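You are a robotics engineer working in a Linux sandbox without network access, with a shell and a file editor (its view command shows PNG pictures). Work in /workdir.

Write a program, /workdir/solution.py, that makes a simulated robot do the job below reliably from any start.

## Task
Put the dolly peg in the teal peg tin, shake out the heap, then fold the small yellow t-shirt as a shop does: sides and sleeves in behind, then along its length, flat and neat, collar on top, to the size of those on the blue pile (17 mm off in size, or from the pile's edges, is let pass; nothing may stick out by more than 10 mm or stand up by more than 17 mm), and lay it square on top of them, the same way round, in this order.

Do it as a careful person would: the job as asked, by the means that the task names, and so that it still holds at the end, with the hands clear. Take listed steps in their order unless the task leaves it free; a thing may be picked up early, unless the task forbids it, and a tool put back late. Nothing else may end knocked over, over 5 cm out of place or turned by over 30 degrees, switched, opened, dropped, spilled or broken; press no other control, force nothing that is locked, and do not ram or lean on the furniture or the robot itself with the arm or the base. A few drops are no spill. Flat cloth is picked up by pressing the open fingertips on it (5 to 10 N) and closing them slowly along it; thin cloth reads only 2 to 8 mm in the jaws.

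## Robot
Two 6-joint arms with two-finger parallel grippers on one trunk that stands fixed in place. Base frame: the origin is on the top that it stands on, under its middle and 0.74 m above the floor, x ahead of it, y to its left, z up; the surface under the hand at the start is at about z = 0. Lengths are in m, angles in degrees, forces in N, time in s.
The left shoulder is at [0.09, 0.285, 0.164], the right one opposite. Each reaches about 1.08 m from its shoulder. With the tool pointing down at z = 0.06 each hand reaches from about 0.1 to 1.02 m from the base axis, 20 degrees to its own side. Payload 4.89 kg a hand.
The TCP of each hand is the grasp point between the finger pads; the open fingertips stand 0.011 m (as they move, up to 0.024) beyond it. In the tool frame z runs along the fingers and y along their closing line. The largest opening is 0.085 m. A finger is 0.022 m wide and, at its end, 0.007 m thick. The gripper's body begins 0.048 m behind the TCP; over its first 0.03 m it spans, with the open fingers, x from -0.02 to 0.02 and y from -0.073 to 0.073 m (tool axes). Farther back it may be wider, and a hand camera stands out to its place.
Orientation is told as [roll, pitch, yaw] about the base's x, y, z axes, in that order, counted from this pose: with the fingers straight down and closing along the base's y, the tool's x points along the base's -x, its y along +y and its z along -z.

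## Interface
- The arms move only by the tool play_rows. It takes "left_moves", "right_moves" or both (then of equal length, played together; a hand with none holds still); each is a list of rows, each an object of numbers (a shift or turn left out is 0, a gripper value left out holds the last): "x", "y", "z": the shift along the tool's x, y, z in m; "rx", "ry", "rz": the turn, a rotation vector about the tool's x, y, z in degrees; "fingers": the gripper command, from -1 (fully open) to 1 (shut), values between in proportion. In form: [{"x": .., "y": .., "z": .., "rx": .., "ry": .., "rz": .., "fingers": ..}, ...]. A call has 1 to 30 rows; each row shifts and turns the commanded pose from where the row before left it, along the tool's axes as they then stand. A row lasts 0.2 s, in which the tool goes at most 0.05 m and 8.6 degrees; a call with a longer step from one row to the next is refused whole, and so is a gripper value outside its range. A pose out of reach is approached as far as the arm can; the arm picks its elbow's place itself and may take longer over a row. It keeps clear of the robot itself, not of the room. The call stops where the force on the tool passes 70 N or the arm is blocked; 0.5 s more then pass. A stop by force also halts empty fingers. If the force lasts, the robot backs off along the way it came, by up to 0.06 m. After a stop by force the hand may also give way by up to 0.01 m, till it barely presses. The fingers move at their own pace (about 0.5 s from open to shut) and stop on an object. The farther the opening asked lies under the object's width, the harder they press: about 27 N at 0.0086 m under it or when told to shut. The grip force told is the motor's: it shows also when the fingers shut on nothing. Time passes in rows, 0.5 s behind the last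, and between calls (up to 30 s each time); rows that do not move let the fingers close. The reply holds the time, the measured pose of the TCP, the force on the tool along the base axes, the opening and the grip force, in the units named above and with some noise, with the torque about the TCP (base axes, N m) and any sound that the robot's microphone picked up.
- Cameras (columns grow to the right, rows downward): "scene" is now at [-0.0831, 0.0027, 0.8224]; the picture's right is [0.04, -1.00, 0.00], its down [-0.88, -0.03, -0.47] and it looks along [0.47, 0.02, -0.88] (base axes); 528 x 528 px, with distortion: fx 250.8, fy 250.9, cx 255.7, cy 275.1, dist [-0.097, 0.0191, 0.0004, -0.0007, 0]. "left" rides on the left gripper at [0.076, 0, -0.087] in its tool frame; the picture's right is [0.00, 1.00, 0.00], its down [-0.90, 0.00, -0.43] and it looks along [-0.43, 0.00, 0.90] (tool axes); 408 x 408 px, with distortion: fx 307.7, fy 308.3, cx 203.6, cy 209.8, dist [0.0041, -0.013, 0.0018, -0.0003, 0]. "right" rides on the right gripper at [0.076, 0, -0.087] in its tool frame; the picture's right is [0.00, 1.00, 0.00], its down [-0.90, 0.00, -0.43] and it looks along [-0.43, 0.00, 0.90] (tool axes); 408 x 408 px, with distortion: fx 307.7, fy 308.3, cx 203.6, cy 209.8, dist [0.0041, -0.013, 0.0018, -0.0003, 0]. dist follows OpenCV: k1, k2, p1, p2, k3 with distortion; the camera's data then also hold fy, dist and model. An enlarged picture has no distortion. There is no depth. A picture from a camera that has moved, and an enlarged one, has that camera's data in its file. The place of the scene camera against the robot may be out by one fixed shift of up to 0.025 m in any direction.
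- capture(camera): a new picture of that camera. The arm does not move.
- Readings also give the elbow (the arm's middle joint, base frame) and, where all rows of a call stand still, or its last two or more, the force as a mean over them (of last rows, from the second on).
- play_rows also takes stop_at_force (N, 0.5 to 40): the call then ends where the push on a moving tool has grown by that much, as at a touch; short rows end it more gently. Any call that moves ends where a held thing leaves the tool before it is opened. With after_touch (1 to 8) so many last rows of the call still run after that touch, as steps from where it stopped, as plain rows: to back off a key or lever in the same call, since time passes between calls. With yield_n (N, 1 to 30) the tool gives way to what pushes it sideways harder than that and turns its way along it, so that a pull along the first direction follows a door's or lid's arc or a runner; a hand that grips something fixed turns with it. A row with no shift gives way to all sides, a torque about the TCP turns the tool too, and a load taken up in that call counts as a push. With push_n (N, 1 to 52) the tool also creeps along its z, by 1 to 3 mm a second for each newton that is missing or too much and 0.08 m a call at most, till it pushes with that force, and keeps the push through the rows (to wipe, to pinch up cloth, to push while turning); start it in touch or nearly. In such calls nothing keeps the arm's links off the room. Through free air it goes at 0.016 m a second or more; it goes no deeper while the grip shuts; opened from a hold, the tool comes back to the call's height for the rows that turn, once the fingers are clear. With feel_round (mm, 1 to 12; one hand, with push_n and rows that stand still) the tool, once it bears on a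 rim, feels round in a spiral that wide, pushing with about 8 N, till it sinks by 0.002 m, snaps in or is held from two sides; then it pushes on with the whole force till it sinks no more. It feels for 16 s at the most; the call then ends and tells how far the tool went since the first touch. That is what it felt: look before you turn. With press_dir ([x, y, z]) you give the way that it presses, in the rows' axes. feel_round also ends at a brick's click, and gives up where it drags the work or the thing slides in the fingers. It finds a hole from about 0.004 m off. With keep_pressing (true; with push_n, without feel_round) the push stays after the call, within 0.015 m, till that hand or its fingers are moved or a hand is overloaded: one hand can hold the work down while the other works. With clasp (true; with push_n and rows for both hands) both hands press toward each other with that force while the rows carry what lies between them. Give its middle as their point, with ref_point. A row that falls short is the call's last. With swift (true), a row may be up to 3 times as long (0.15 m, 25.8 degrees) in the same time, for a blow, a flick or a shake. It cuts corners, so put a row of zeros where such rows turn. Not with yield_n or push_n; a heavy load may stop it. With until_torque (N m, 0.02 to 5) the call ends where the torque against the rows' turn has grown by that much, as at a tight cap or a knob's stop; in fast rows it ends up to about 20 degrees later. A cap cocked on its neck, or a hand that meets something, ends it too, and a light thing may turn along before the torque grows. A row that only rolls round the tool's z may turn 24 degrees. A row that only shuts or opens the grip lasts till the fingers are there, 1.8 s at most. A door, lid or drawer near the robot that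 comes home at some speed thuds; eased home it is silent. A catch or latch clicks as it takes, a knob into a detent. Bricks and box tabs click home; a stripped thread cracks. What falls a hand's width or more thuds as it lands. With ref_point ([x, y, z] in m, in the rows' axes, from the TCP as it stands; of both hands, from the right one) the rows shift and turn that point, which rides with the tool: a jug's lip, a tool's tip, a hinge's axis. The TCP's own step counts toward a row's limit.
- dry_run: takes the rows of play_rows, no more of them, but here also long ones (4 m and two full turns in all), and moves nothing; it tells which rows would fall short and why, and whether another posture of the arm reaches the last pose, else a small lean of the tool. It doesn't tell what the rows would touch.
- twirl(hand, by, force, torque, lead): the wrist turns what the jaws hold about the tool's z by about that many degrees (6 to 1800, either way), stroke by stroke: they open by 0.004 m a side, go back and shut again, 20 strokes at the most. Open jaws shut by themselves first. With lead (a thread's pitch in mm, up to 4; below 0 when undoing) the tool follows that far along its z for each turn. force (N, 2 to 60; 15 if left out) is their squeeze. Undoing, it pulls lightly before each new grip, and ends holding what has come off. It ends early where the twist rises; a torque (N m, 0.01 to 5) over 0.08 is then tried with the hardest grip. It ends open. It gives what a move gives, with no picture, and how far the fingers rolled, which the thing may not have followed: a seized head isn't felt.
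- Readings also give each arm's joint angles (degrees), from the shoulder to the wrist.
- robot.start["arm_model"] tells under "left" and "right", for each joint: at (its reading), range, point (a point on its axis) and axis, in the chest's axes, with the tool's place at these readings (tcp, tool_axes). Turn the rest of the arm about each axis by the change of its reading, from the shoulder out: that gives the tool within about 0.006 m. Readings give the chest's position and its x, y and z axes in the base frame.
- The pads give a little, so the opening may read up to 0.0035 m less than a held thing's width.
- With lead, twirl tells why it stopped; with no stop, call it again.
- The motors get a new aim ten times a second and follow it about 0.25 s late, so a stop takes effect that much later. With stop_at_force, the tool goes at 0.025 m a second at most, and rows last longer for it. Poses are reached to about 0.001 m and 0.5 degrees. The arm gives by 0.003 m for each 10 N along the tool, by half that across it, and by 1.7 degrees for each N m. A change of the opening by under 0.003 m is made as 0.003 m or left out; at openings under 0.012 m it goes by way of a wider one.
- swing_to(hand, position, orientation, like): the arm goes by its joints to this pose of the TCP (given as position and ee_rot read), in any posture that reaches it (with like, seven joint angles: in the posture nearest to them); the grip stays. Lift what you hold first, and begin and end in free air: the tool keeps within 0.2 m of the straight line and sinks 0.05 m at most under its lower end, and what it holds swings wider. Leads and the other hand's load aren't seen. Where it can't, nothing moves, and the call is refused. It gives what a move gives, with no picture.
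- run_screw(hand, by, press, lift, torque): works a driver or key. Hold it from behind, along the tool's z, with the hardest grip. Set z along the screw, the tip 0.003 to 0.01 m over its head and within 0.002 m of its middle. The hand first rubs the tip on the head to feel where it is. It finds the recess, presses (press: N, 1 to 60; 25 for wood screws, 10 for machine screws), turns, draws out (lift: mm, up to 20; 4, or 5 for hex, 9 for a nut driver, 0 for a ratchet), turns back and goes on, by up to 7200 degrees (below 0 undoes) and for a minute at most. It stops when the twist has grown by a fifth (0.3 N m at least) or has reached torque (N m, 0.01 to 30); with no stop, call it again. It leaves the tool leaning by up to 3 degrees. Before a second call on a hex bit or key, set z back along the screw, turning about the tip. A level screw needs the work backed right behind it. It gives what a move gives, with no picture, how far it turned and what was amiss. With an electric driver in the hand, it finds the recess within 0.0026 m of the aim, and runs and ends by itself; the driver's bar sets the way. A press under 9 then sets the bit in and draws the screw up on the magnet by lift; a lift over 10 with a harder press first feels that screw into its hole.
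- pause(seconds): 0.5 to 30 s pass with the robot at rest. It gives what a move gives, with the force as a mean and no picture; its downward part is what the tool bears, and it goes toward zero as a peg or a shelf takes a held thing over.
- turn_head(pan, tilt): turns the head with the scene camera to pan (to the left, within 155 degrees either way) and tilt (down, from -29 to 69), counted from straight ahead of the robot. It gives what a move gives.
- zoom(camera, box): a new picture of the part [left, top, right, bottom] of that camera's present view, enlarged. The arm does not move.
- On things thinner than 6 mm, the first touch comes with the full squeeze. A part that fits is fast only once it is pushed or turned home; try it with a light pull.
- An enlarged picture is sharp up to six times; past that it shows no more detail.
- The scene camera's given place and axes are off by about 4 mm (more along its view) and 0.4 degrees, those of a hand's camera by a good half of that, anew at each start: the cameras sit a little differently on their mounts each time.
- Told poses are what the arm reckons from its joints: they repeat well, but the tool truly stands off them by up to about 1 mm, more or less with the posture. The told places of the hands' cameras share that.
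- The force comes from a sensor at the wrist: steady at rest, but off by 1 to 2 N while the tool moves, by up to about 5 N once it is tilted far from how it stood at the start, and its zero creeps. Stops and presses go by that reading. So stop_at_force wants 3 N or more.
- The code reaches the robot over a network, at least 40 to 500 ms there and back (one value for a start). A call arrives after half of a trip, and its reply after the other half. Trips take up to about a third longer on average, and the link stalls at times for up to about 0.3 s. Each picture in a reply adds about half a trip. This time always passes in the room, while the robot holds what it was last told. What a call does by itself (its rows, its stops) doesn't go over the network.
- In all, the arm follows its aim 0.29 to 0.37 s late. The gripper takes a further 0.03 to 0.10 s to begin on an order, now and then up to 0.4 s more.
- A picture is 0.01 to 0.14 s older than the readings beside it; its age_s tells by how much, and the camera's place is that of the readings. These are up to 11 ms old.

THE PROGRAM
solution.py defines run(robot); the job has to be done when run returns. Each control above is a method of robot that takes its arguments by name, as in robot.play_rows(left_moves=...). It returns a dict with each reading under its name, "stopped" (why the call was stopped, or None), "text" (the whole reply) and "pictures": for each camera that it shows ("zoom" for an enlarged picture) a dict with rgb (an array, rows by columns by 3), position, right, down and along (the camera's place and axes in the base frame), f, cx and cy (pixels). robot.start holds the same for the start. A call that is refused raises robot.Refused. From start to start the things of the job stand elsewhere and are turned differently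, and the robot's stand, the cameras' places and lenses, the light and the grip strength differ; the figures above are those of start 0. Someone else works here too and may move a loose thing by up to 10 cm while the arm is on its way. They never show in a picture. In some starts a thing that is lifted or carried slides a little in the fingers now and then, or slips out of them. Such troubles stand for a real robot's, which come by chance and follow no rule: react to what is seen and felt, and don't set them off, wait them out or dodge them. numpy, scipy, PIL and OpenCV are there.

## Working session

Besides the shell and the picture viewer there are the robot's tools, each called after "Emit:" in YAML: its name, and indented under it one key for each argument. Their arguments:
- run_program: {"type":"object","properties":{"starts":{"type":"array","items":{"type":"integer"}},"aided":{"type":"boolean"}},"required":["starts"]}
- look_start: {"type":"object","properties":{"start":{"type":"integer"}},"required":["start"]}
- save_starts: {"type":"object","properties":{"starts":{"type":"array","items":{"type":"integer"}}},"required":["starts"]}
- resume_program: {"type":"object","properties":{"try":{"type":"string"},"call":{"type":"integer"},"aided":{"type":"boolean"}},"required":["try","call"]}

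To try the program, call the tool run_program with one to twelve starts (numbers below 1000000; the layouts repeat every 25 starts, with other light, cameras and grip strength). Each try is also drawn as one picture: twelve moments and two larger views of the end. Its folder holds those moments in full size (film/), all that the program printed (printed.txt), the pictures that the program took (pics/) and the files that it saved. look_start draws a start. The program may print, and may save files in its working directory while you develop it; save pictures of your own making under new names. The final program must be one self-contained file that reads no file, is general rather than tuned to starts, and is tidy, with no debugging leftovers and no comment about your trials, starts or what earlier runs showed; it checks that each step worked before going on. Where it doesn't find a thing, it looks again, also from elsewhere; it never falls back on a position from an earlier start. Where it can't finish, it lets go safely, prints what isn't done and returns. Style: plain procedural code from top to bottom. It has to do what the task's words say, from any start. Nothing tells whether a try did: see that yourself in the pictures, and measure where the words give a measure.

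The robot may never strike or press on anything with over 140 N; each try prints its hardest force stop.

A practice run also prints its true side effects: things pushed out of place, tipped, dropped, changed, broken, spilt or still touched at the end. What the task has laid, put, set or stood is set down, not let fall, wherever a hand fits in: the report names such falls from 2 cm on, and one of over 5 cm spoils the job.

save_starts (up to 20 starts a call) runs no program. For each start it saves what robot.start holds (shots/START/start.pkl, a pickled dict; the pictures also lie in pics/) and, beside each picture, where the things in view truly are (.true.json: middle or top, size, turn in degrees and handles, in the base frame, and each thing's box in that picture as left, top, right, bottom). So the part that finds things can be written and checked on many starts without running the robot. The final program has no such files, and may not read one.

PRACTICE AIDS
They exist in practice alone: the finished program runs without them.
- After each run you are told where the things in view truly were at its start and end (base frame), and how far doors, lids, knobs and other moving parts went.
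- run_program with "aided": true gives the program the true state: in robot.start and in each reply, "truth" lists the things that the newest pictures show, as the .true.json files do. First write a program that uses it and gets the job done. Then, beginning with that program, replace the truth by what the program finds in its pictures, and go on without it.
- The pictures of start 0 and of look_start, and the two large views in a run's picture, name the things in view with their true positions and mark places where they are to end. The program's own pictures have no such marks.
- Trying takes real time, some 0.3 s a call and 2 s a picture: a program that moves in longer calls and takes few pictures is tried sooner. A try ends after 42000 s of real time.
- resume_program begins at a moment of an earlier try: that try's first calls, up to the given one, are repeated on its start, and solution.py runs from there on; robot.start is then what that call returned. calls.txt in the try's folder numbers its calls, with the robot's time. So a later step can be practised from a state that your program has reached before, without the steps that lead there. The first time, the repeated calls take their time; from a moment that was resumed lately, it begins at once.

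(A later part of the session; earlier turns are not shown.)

View /workdir/tmp/a.png

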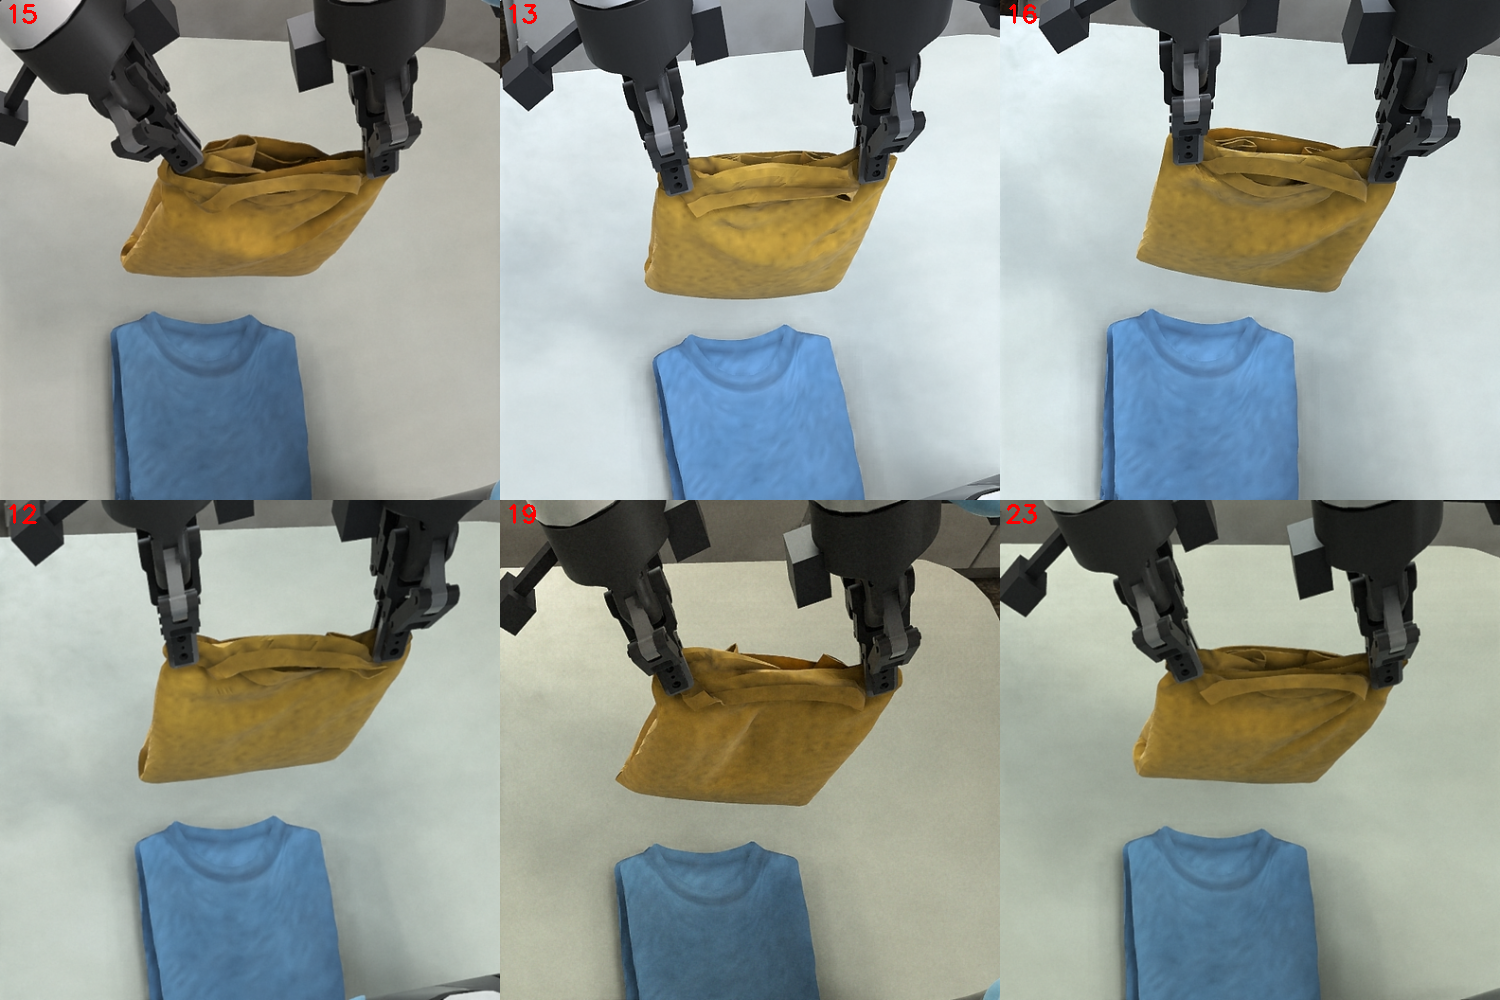

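```bash
cd /workdir && cat vm.py | head -30; for s in 14 20; do echo "#### $s"; grep -E "^==|FIT|places|clear|dry|TROUBLE|KEEP" runs/036_start$s/log.txt | sed -n '/hoist/,$p' | cut -c1-200 | sed 's/np.float64//g' | head -70; done
```

```text
import sys,glob,cv2,numpy as np
# vm.py run regex scale [starts]   one row per start of the kept pictures whose name matches
import re
run,pat,sc=sys.argv[1],sys.argv[2],float(sys.argv[3])
num=lambda d:int(d.split('start')[-1].split('_')[0])
ds=sorted(glob.glob(f'runs/{run}_*'),key=num)
if len(sys.argv)>4: ds=[d for d in ds if str(num(d)) in sys.argv[4:]]
rows=[]
for d in ds:
    ims=[]
    for f in sorted(glob.glob(f'{d}/[vsz][0-9]*.png'),key=lambda f:int(re.findall(r'\d+',f.split('/')[-1])[0])):
        if not re.search(pat,f.split('/')[-1]): continue
        im=cv2.imread(f)
        if im.shape[:2]==(680,950): im=im[95:495,255:715] if 'end' not in f and 'pile' not in f else im[330:580,470:720]
        s=sc*400/im.shape[0]
        im=cv2.resize(im,None,fx=s,fy=s,interpolation=cv2.INTER_AREA if s<1 else cv2.INTER_CUBIC)[:int(sc*400)]
        cv2.putText(im,str(num(d))+' '+f.split('/')[-1][1:-4],(3,12),0,0.45,(0,0,255),1); ims.append(im)
    if ims: rows.append(ims)
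lines=[[]]
for ims in rows:
    if lines[-1] and sum(i.shape[1] for i in lines[-1]+ims)>1990: lines.append([])
    for im in ims:
        if sum(i.shape[1] for i in lines[-1])+im.shape[1]>1990: lines.append([])
        lines[-1].append(im)
lines=[np.hstack(l) for l in lines if l]; W=max(l.shape[1] for l in lines)
out=np.vstack([np.pad(l,((0,0),(0,W-l.shape[1]),(0,0))) for l in lines]); cv2.imwrite('tmp/a.png',out); print(out.shape)
#### 14
== hoist
FIT [0.565, -0.3, 324.302] score 0.27 area 0.0440 0 {'neck': 0.4, 'hem': 0.0, 'shoulder': 0.0, 'sleeve': 0.0, 'flank': 0.0}
KEEP 7 fit
== spread
KEEP 9 trail
places [((0.018), [0.28, 0.08, 148.0]), ((0.016), [0.28, 0.1, 142.0]), ((0.014), [0.28, 0.06, 154.0]), ((0.012), [0.28, 0.13, 135.0])]
   clear [(0.104), (0.284)]
   dry: every row is in reach
FIT [0.496, -0.161, 243.278] score 0.33 area 0.0809 0 {'neck': 0.47, 'hem': 0.0, 'shoulder': 0.9, 'sleeve': 0.6, 'flank': 0.07}
KEEP 11 fit
== spread
KEEP 13 trail
places [((0.018), [0.28, 0.08, 148.0]), ((0.016), [0.28, 0.11, 142.0]), ((0.014), [0.28, 0.06, 154.0]), ((0.012), [0.28, 0.14, 135.0])]
   clear [(-0.015), (0.284)]
   clear [(-0.015), (0.248)]
   clear [(-0.015), (0.312)]
   clear [(-0.015), (0.206)]
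TROUBLE the hands cannot reach all the way with the shirt
FIT [0.616, -0.184, 50.971] score 0.36 area 0.0619 0 {'neck': 0.48, 'hem': 0.0, 'shoulder': 0.0, 'sleeve': 0.0, 'flank': 0.1}
KEEP 14 fit
== spread
KEEP 16 trail
places [((0.018), [0.28, 0.08, 148.0]), ((0.016), [0.28, 0.11, 142.0]), ((0.014), [0.28, 0.06, 154.0]), ((0.012), [0.28, 0.14, 135.0])]
   clear [(0.072), (0.284)]
   dry: every row is in reach
FIT [0.615, -0.222, 302.015] score 0.39 area 0.0907 0 {'neck': 0.14, 'hem': 0.88, 'shoulder': 0.0, 'sleeve': 0.0, 'flank': 0.11}
KEEP 18 fit
== spread
KEEP 20 trail
places [((0.018), [0.28, 0.08, 148.0]), ((0.016), [0.27, 0.11, 142.0]), ((0.014), [0.28, 0.06, 154.0]), ((0.012), [0.28, 0.13, 135.0])]
   clear [(-0.012), (0.275)]
   clear [(-0.012), (0.234)]
   clear [(-0.012), (0.303)]
   clear [(-0.012), (0.2)]
TROUBLE the hands cannot reach all the way with the shirt
FIT [0.604, -0.177, 47.667] score 0.34 area 0.0636 0 {'neck': 0.53, 'hem': 0.0, 'shoulder': 0.0, 'sleeve': 0.0, 'flank': 0.07}
KEEP 21 fit
== spread
KEEP 23 trail
places [((0.018), [0.28, 0.08, 148.0]), ((0.016), [0.28, 0.11, 142.0]), ((0.014), [0.28, 0.06, 154.0]), ((0.012), [0.28, 0.14, 135.0])]
   clear [(0.11), (0.284)]
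   dry: every row is in reach
FIT [0.318, 0.046, 148.64] score 0.29 area 0.0788 0 {'neck': 0.17, 'hem': 0.5, 'shoulder': 0.97, 'sleeve': 0.77, 'flank': 0.4}
KEEP 25 fit
== spread
KEEP 27 trail
places [((0.018), [0.27, 0.08, 148.0]), ((0.016), [0.28, 0.1, 142.0]), ((0.014), [0.28, 0.06, 154.0]), ((0.012), [0.28, 0.14, 135.0])]
   clear [(-0.006), (0.278)]
   clear [(-0.006), (0.248)]
   clear [(-0.006), (0.312)]
   clear [(-0.006), (0.206)]
TROUBLE the hands cannot reach all the way with the shirt
FIT [0.418, -0.388, 218.13] score 0.40 area 0.0685 0 {'neck': 0.67, 'hem': 0.0, 'shoulder': 0.64, 'sleeve': 0.82, 'flank': 0.03}
KEEP 28 fit
== spread
KEEP 30 trail
places [((0.018), [0.28, 0.08, 148.0]), ((0.016), [0.28, 0.11, 142.0]), ((0.014), [0.28, 0.06, 154.0]), ((0.012), [0.28, 0.14, 135.0])]
   clear [(0.114), (0.284)]
   dry: every row is in reach
#### 20
== hoist
FIT [0.586, -0.281, 334.326] score 0.26 area 0.0430 0 {'neck': 0.43, 'hem': 0.0, 'shoulder': 0.0, 'sleeve': 0.0, 'flank': 0.0}
KEEP 11 fit
== spread
KEEP 13 trail
places [((0.019), [0.28, 0.1, 148.0]), ((0.017), [0.28, 0.12, 142.0]), ((0.015), [0.29, 0.07, 154.0]), ((0.012), [0.28, 0.15, 135.0])]
   clear [(0.08), (0.29)]
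   dry: every row is in reach
FIT [0.502, -0.125, 244.016] score 0.29 area 0.0772 0 {'neck': 0.43, 'hem': 0.0, 'shoulder': 0.62, 'sleeve': 0.42, 'flank': 0.08}
KEEP 15 fit
== spread
KEEP 17 trail
places [((0.019), [0.28, 0.1, 148.0]), ((0.017), [0.28, 0.12, 142.0]), ((0.015), [0.29, 0.07, 154.0]), ((0.012), [0.28, 0.15, 135.0])]
   clear [(-0.008), (0.29)]
   clear [(-0.008), (0.248)]
   clear [(-0.008), (0.325)]
   clear [(-0.008), (0.21)]
TROUBLE the hands cannot reach all the way with the shirt
FIT [0.642, -0.177, 60.316] score 0.34 area 0.0579 0 {'neck': 0.35, 'hem': 0.0, 'shoulder': 0.0, 'sleeve': 0.0, 'flank': 0.0}
KEEP 18 fit
== spread
KEEP 20 trail
places [((0.019), [0.28, 0.1, 148.0]), ((0.017), [0.28, 0.12, 142.0]), ((0.015), [0.28, 0.07, 154.0]), ((0.012), [0.28, 0.15, 135.0])]
   clear [(0.08), (0.29)]
   dry: every row is in reach
FIT [0.297, 0.118, 136.37] score 0.28 area 0.0877 0 {'neck': 0.54, 'hem': 0.26, 'shoulder': 0.8, 'sleeve': 0.5, 'flank': 0.01}
KEEP 22 fit
== spread
KEEP 24 trail
places [((0.019), [0.28, 0.1, 148.0]), ((0.017), [0.28, 0.12, 142.0]), ((0.015), [0.29, 0.07, 154.0]), ((0.012), [0.28, 0.15, 135.0])]
   clear [(0.147), (0.29)]
   dry: every row is in reach
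FIT [0.635, -0.109, 328.4] score 0.29 area 0.0820 0 {'neck': 0.19, 'hem': 0.15, 'shoulder': 0.0, 'sleeve': 0.0, 'flank': 0.0}
KEEP 26 fit
== spread
KEEP 28 trail
places [((0.019), [0.28, 0.1, 148.0]), ((0.017), [0.28, 0.12, 142.0]), ((0.015), [0.29, 0.07, 154.0]), ((0.012), [0.28, 0.15, 135.0])]
   clear [(0.142), (0.29)]
   dry: every row is in reach
FIT [0.459, 0.226, 102.357] score 0.60 area 0.0946 1 {'neck': 0.77, 'hem': 0.17, 'shoulder': 0.92, 'sleeve': 0.95, 'flank': 0.87}
KEEP 30 fit
== open
places [((0.038), [0.41, 0.23, 110.0]), ((0.02), [0.45, 0.26, 100.0]), ((0.031), [0.35, 0.22, 120.0]), ((-0.006), [0.49, 0.2, 90.0]), ((0.023), [0.31,
   clear [(0.089), (0.02)]
   dry: every row is in reach
FIT [0.403, 0.236, 109.153] score 0.68 area 0.1305 1 {'neck': 0.88, 'hem': 0.65, 'shoulder': 0.97, 'sleeve': 0.76, 'flank': 0.82}
KEEP 33 fit
== open
places [((0.036), [0.41, 0.23, 110.0]), ((0.036), [0.47, 0.25, 100.0]), ((0.025), [0.36, 0.2, 120.0]), ((0.023), [0.52, 0.2, 90.0]), ((0.017), [0.32, 
   clear [(0.037), (0.271)]
   dry: every row is in reach
```

```bash
cd /workdir && python3 vm.py 036 'fit|trail' 0.5 14 20; python3 -c "
import cv2;print(cv2.imread('tmp/a.png').shape)"
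```

```text
(800, 1840, 3)
(800, 1840, 3)
```

View /workdir/tmp/a.png

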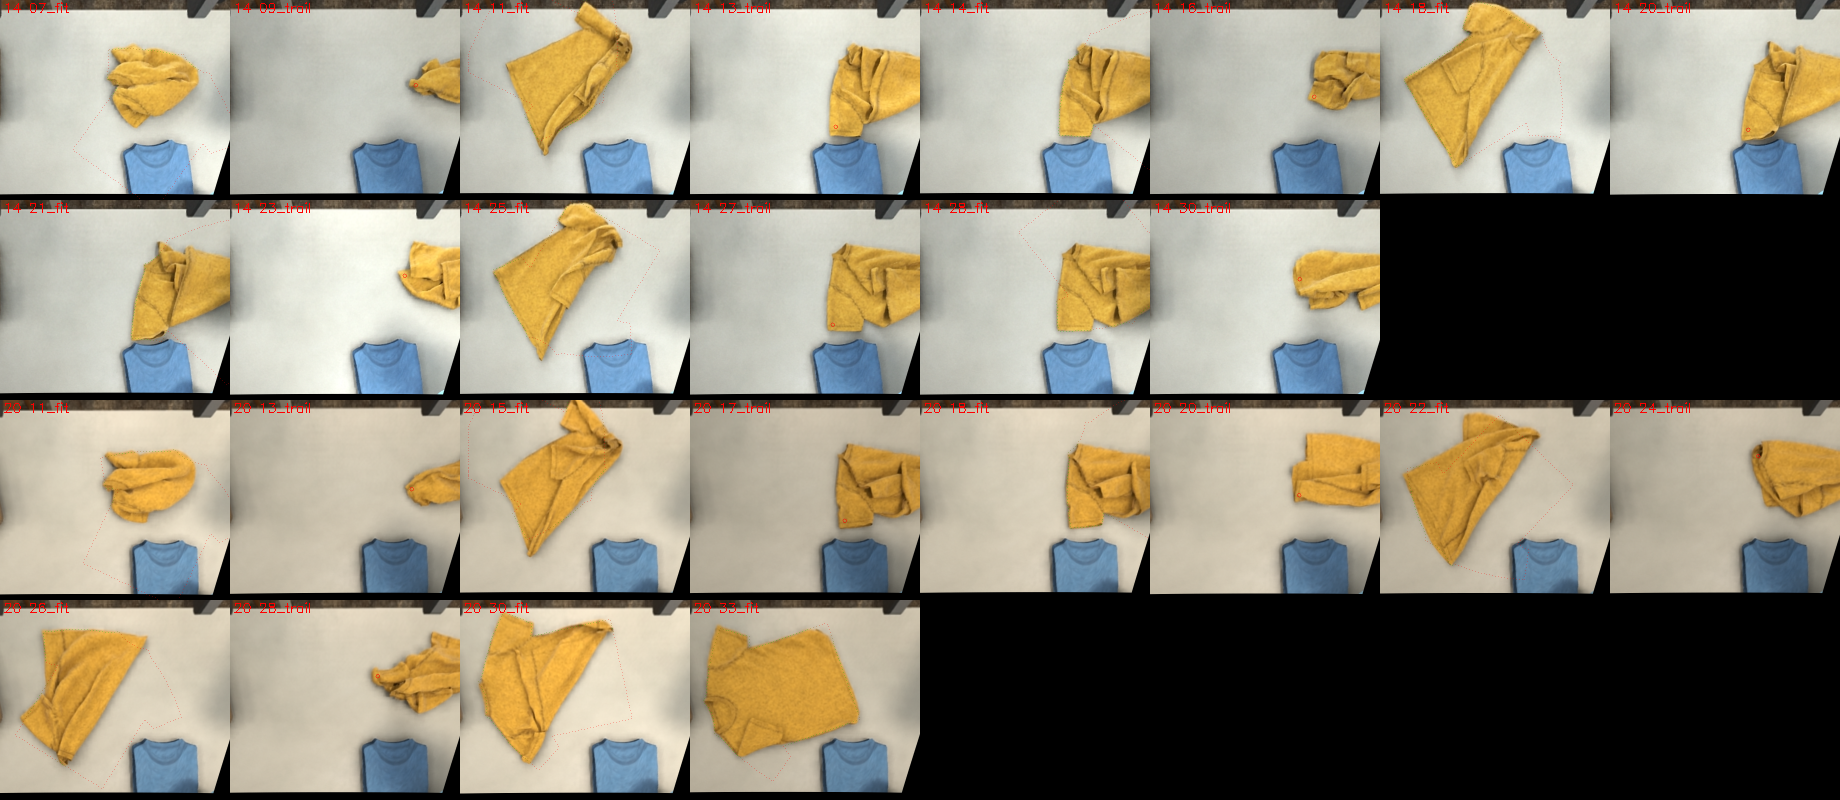

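```bash
cd /workdir; sed -n '/^def lay_on_pile/,/^def /p' old/v29/p4_cloth.py | head -50; grep -n -B3 -A12 "TROUBLE the peg" runs/036_start18/log.txt | cut -c1-220
```

```text
def lay_on_pile(robot, pose, mask, pile):
    """Lifts the folded shirt by its shoulders and its hem together and trails it onto the pile, which turns its front up.

    Both hands heel by the same angle all the way, so that the right arm's shoulder stays clear of the pile."""
    width, thickness = 0.054, 0.009
    across = edges_of(pose, mask, [0.05, 0.07]).mean(0) + [0.02, -0.02]
    level = edges_of(pose, mask, across, 0)[:, 0].mean() - 0.006 + width
    length = edges_of(pose, mask, across * 0.7, 0)[:, 1].mean()
    span, down, onward = np.ptp(across), frame_of(pose)[1], -frame_of(pile)[1]
    line, last_line = pose[2] % 360 - 90, pile[2] + 90
    hang, end = length - level + VAR['more'], level - VAR['more'] + (FOLDED_LENGTH - length) / 2
    high, near, tilt = PILE_TOP + hang + 0.04, end + hang + VAR['early'], np.degrees(thickness / width)
    say('across', across.round(3), 'level %.3f length %.3f' % (level, length))
    steps = [(on_table(pose, (across.mean(), v)), z, line, lean) for v, z, lean in ((level, 0, tilt), (level + 0.01, 0.04, tilt), (length - 0.02, hang + 0.015, 0))]
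    steps += [(AIRY - [0.05, 0.04], high, (line + last_line) / 2, 0), (on_table(pile, (0, 0)), high, last_line, 0)]
    steps += [(on_table(pile, (0, near)), high - 0.015, last_line, 10)] * 3
    for part, height, lean in ((0, 1.03, 10), (0.15, 0.98, 16), (0.36, 0.81, 26), (0.62, 0.55, 38), (0.85, 0.3, 50), (1, 0.024 / hang, 56)):
        steps += [(on_table(pile, (0, near + part * (end - near))), PILE_TOP + height * hang, last_line, lean * 0.85)]
    steps += [(on_table(pile, (0, end - by)), PILE_TOP + z, last_line, 56 * 0.85) for by, z in ((0, 0.024), (0, 0.024), (0.06, 0.03), (0.07, 0.08))]
    for heel, splay in [(heel, splay) for heel in (0, 10, 18, 26, 34) for splay in (3, 10, 18)]:
        route = [bar(xy, z, angle, (1 if k < 3 else -1) * lean * heading(angle - 90) - heel * heading(angle), splay) for k, (xy, z, angle, lean) in enumerate(steps)]
        ways = {hand: way[:-4] + [varied(s, width=0.024) for s in way[-4:]] for hand, way in ways_along(route, span + 0.004).items()}
        ways = turned(ways, easy_turns(ways))
        clear = arm_heading('right', ways['right'][8]) > 15 or heel > 25
        if clear and all_in_reach(robot, {hand: [way[k] for k in (0, 2, 3, 4, 8, 11, 13, 17)] for hand, way in ways.items()}, width, down):
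            break
    else:
        raise Trouble('the hands cannot reach all the way to the pile')
    say('splay', splay, 'heel', heel)
    pinch(robot, {hand: (varied(way[0], width=width), down) for hand, way in ways.items()}, thickness=thickness, least=0.0045)
    move(robot, {hand: way[1:5] for hand, way in ways.items()}, step=0.04)
    check_hold(*HANDS)
    snap(robot, 'carry'); tr()
    put_down(robot, {hand: way[5:] for hand, way in ways.items()}, 0.03)


def pat(robot, spots):
12-  t=9.7 (72364) r [0.0282, -0.1039, 0.0705] [11, 22, 0] w=0.0360 F=[-0.3, 0.3, 0.7] 
13-  t=12.8 (72371) r [0.029, -0.1044, 0.0292] [11, 22, -1] w=0.0360 F=[-0.1, 0.6, 0.9] stopped in row 1 (right hand): the force on the tool changed by as much as was asked; the commanded pose now lies on the row's line,
14-  t=14.1 (72375) r [0.0289, -0.1044, 0.0292] [11, 22, -1] w=0.0000 F=[-0.4, 0.5, 0.3] 
15:TROUBLE the peg is not in the fingers
16-  t=16.7 (72383) l [0.4202, 0.4804, 0.2734] [0, 0, 0] w=0.0853 F=[0.2, -0.4, -0.3] r [0.1629, -0.1303, 0.2888] [0, 25, 0] w=0.0853 F=[-0.6, 0.8, -0.3] 
17-   TRUTH {'centre': [0.155, 0.191, 0.033], 'corners': [[0.069, 0.264, 0.027], [0.136, 0.102, 0.007], [0.248, 0.13, 0.01], [0.171, 0.301, 0.008]], 'top_z': 0.111, 'own_corners': [[0.223, 0.191, 0.001], [0.164, 0.189, 0
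18-   tin [ 1.6000e-02 -2.2800e-01  9.2124e+01] 0.92
19-   dry: every row is in reach
20-   dry: every row is in reach
21-PLAN 22 0.012 [0.118, -0.088, 0.005, -5.194, -21.91, 1.992, 0.036] [0.016, -0.216, 0.009, 92.124, 0.815, -21.985, 0.0]
22-  t=20.4 (72392) l [0.419, 0.4798, 0.2733] [0, 0, 0] w=0.0853 F=[0.0, -0.2, 0.1] r [0.1265, -0.0892, 0.1262] [0, 22, -5] w=0.0360 F=[-0.4, 0.3, 0.1] 
23-   TRUTH {'centre': [0.155, 0.191, 0.033], 'corners': [[0.069, 0.264, 0.027], [0.136, 0.102, 0.007], [0.248, 0.13, 0.01], [0.171, 0.301, 0.008]], 'top_z': 0.111, 'own_corners': [[0.223, 0.191, 0.001], [0.164, 0.189, 0
24-hover (array([ 0.10573154, -0.08720286,  0.008     ]), 174.80557250976562) (array([ 0.10567246, -0.08706405,  0.008     ]), 174.5596694946289)
25-  t=22.5 (72398) r [0.1255, -0.0889, 0.0715] [0, 22, -5] w=0.0360 F=[0.1, 0.4, 0.5] 
26-  t=25.3 (72403) r [0.1266, -0.0888, 0.026] [0, 22, -5] w=0.0360 F=[-0.2, 0.8, 0.6] 
27-  t=26.7 (72407) r [0.1271, -0.0887, 0.0275] [0, 22, -5] w=0.0158 F=[0.5, -0.5, 3.3] 
```

```bash
cd /workdir && python3 - <<'EOF'
import cv2,glob,numpy as np
ims=[]
for s in (13,16,17,19,12):
    fs=sorted(glob.glob(f'runs/036_start{s}/z*_end.png'))
    for f in (fs[0],fs[-1]):
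        im=cv2.imread(f); h=im.shape[0]; im=im[int(h*.5):int(h*.9),int(h*.12):int(h*.88)]
        im=cv2.resize(im,(760,400),interpolation=cv2.INTER_CUBIC); cv2.putText(im,str(s),(5,22),0,0.8,(0,0,255),2); ims.append(im)
cv2.imwrite('tmp/a.png',np.vstack([np.hstack(ims[i:i+2]) for i in range(0,8,2)]))
EOF
```

```text
(no output)
```

View /workdir/tmp/a.png

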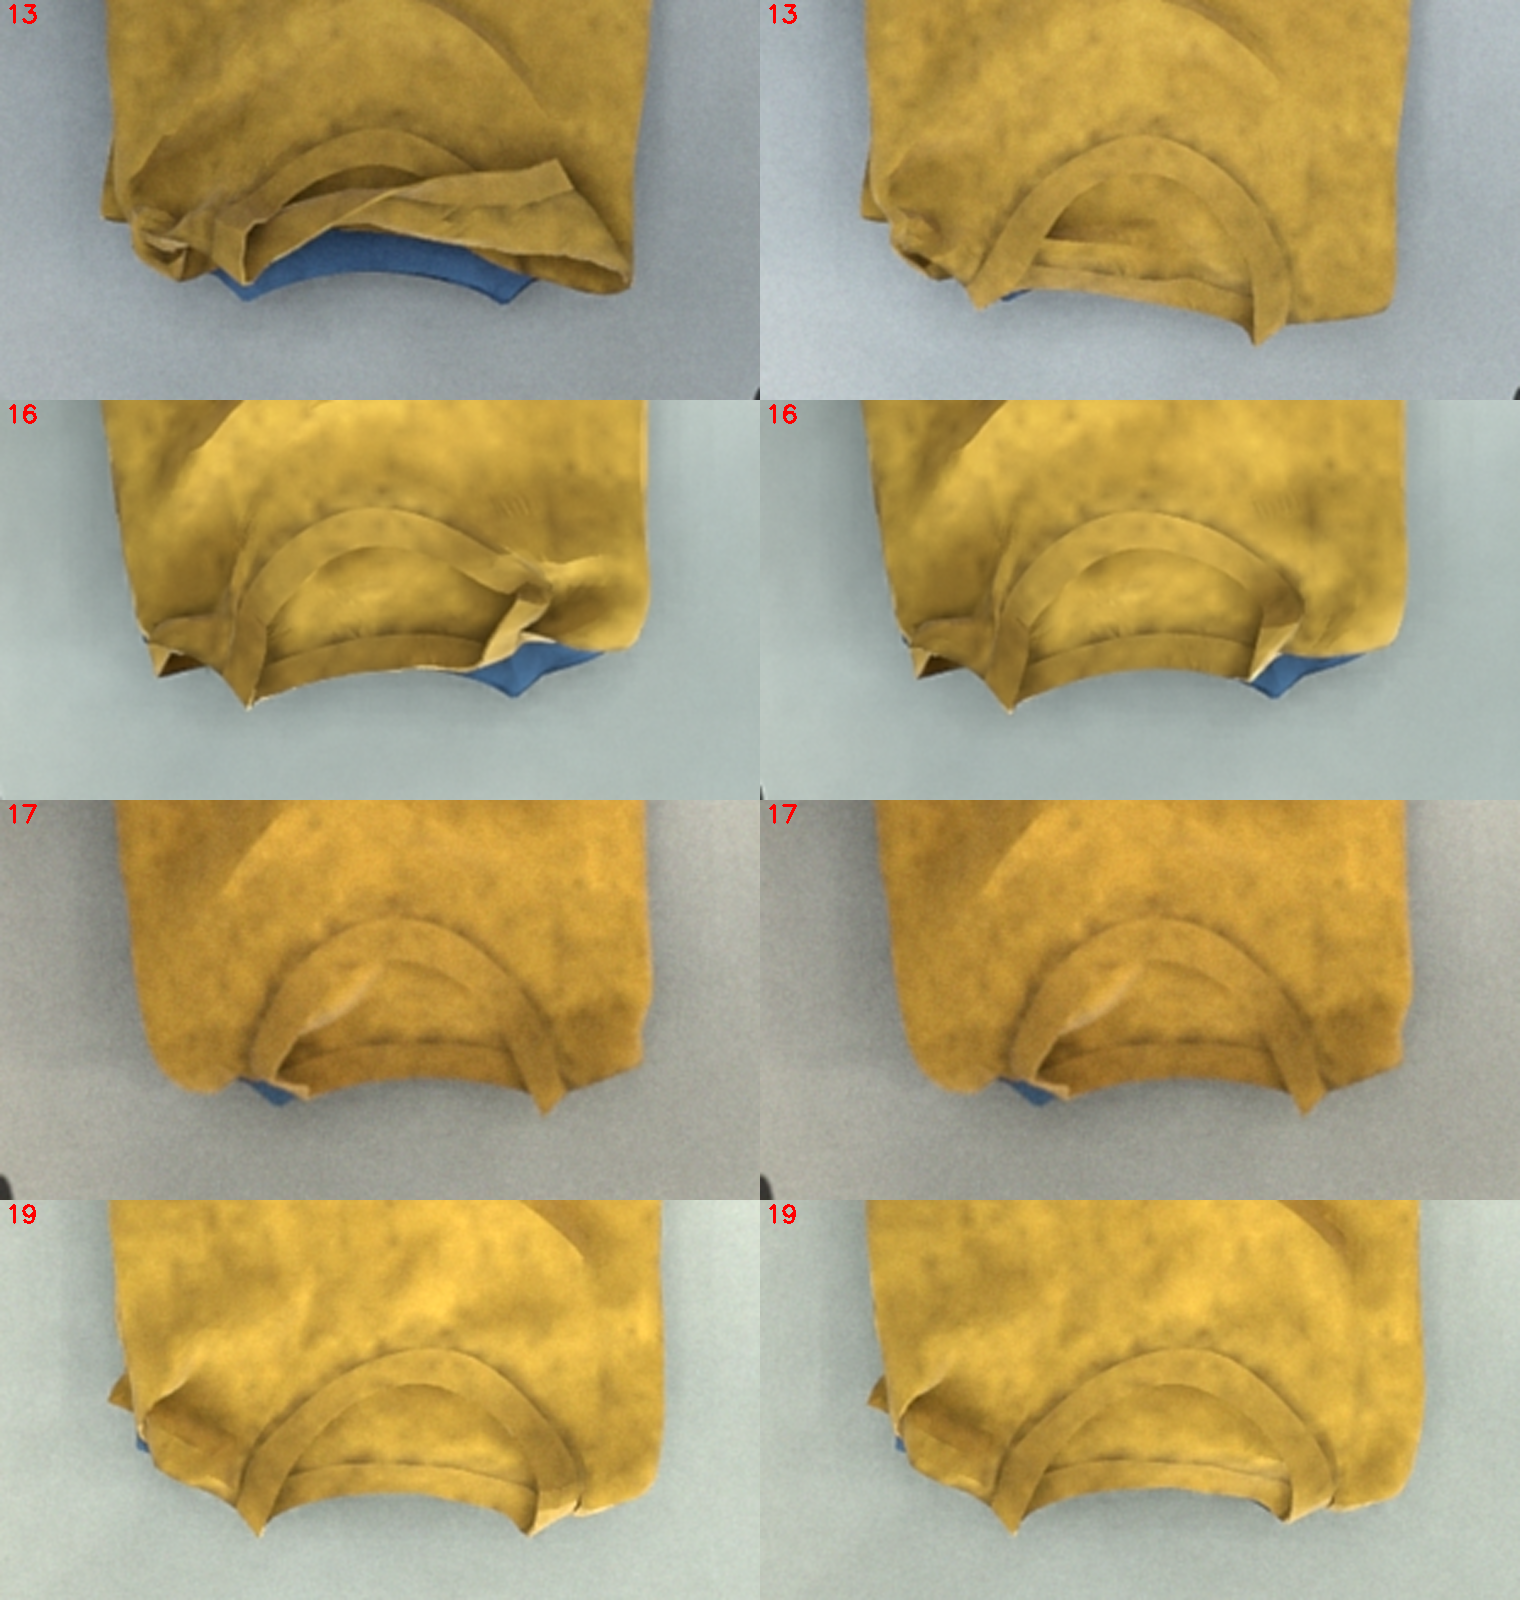

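```bash
cd /workdir && python3 - <<'EOF'
import re,glob,collections
D=collections.defaultdict(list)
for f in sorted(glob.glob('runs/036_*/log.txt')):
    st=None;last=None
    for l in open(f):
        if l.startswith('=='): st=l.split()[1]
        if l.startswith('   clear'): last=min(map(float,re.findall(r'\(([-\d.e]+)\)',l)))
        if 'every row is in reach' in l and last is not None: D[st].append(last); last=None
for k,v in D.items(): print(k,sorted(v)[:12])
EOF
grep -h "fall short" runs/036_*/log.txt | sed 's/short by.*//' | sort | uniq -c | sort -rn | head -12; grep -h "^places" runs/036_start1[2358]/log.txt | sed 's/np.float64//g' | cut -c1-220 | grep -v 148.0 | tail -12; grep -h "PROFILE packet" runs/036_*/log.txt | cut -c1-45
```

```text
spread [0.009, 0.013, 0.036, 0.069, 0.07, 0.072, 0.08, 0.08, 0.101, 0.101, 0.104, 0.109]
open [0.008, 0.018, 0.019, 0.02, 0.022, 0.023, 0.023, 0.025, 0.029, 0.029, 0.032, 0.033]
first [0.024, 0.027, 0.032, 0.033, 0.034, 0.04, 0.04, 0.045, 0.052, 0.062, 0.063]
second [0.014, 0.024, 0.025, 0.031, 0.034, 0.042, 0.042, 0.051, 0.056, 0.066]
hem [0.052, 0.064, 0.068, 0.072, 0.074, 0.075, 0.075, 0.078, 0.094, 0.094]
pile [0.011, 0.013, 0.017, 0.017, 0.022, 0.028, 0.028, 0.028, 0.036, 0.064]
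     20    dry: right hand would fall short: row 2 (row 2: the arm would meet the robot's body; 
     16    dry: right hand would fall short: row 3, 4 (row 3: the arm would meet the robot's body; 
      3    dry: right hand would fall short: row 2, 3 (row 2: the arm would meet the robot's body; 
      3    dry: left hand would fall short: row 5 (row 5: the arm would meet the other arm; 
      2    dry: right hand would fall short: row 2, 3, 4, 5 (row 2: the arm would meet the robot's body; 
      2    dry: right hand would fall short: row 2, 3, 4 (row 2: the arm would meet the robot's body; 
      1    dry: right hand would fall short: row 5 (row 5: the arm would meet the robot's body; 
      1    dry: right hand would fall short: row 2, 3, 4, 5, 6 (row 2: the arm would meet the robot's body; 
      1    dry: right hand would fall short: row 10, 11 (row 10: the arm would meet the robot's body; 
      1    dry: right hand would fall short: row 1, 2, 3 (row 1: the arm would meet the robot's body; 
      1    dry: right hand would fall short: row 1 (row 1: the arm would meet the robot's body; 
      1    dry: left hand would fall short: row 5, 6 (row 5: the arm would meet the other arm; 
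places [((0.038), [0.41, 0.23, 110.0]), ((0.036), [0.47, 0.21, 100.0]), ((0.029), [0.36, 0.21, 120.0]), ((0.026), [0.52, 0.22, 90.0]), ((0.023), [0.31, 0.2, 130.0]), ((0.005), [0.56, 0.3, 80.0])]
places [((0.024), [0.33, 0.2, 125.0]), ((0.016), [0.28, 0.2, 135.0]), ((0.019), [0.37, 0.23, 115.0]), ((0.003), [0.23, 0.18, 145.0]), ((0.009), [0.43, 0.24, 105.0]), ((-0.013), [0.2, 0.23, 155.0])]
places [((0.027), [0.42, 0.2, 110.0]), ((0.03), [0.47, 0.2, 100.0]), ((0.011), [0.37, 0.2, 120.0]), ((0.024), [0.52, 0.2, 90.0]), ((-0.009), [0.29, 0.19, 130.0]), ((-0.003), [0.56, 0.09, 80.0])]
places [((0.027), [0.42, 0.2, 110.0]), ((0.014), [0.45, 0.21, 100.0]), ((0.014), [0.36, 0.19, 120.0]), ((-0.008), [0.49, 0.21, 90.0]), ((-0.005), [0.34, 0.17, 130.0]), ((-0.026), [0.4, 0.12, 80.0])]
places [((0.022), [0.3, 0.17, 125.0]), ((0.015), [0.28, 0.13, 135.0]), ((0.016), [0.33, 0.19, 115.0]), ((-0.021), [0.29, 0.11, 145.0]), ((-0.003), [0.39, 0.16, 105.0])]
places [((0.039), [0.4, 0.21, 110.0]), ((0.024), [0.44, 0.27, 100.0]), ((0.035), [0.35, 0.2, 120.0]), ((0.001), [0.48, 0.29, 90.0]), ((0.029), [0.3, 0.18, 130.0]), ((0.001), [0.43, 0.3, 80.0])]
places [((0.038), [0.41, 0.2, 110.0]), ((0.036), [0.46, 0.23, 100.0]), ((0.027), [0.36, 0.19, 120.0]), ((0.027), [0.52, 0.27, 90.0]), ((0.017), [0.32, 0.16, 130.0]), ((0.009), [0.55, 0.28, 80.0])]
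places [((0.023), [0.33, 0.2, 125.0]), ((0.021), [0.32, 0.19, 135.0]), ((0.015), [0.37, 0.21, 115.0]), ((0.014), [0.25, 0.21, 145.0]), ((0.008), [0.43, 0.23, 105.0]), ((0.006), [0.22, 0.21, 155.0])]
places [((0.04), [0.4, 0.2, 110.0]), ((0.036), [0.46, 0.21, 100.0]), ((0.027), [0.36, 0.19, 120.0]), ((0.027), [0.52, 0.26, 90.0]), ((0.02), [0.31, 0.16, 130.0]), ((0.012), [0.55, 0.27, 80.0])]
places [((0.04), [0.4, 0.2, 110.0]), ((0.026), [0.44, 0.26, 100.0]), ((0.035), [0.35, 0.19, 120.0]), ((0.001), [0.48, 0.28, 90.0]), ((0.03), [0.3, 0.17, 130.0]), ((0.0), [0.5, 0.27, 80.0])]
places [((0.04), [0.4, 0.2, 110.0]), ((0.036), [0.46, 0.21, 100.0]), ((0.027), [0.36, 0.19, 120.0]), ((0.027), [0.52, 0.26, 90.0]), ((0.02), [0.31, 0.16, 130.0]), ((0.012), [0.55, 0.27, 80.0])]
places [((0.02), [0.33, 0.18, 125.0]), ((0.022), [0.31, 0.18, 135.0]), ((0.013), [0.37, 0.19, 115.0]), ((0.011), [0.24, 0.18, 145.0]), ((0.006), [0.43, 0.22, 105.0]), ((0.003), [0.21, 0.19, 155.0])]
PROFILE packet [0.334, 0.208, 122.418] lo [-9
PROFILE packet [0.287, 0.17, 124.25] lo [-92.
PROFILE packet [0.331, 0.213, 120.879] lo [-9
PROFILE packet [0.339, 0.209, 121.565] lo [-9
PROFILE packet [0.313, 0.175, 125.661] lo [-9
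PROFILE packet [0.311, 0.2, 128.15] lo [-91. 
PROFILE packet [0.284, 0.178, 130.209] lo [-9
PROFILE packet [0.312, 0.184, 126.041] lo [-9
PROFILE packet [0.341, 0.203, 122.107] lo [-9
PROFILE packet [0.295, 0.179, 128.679] lo [-9
```

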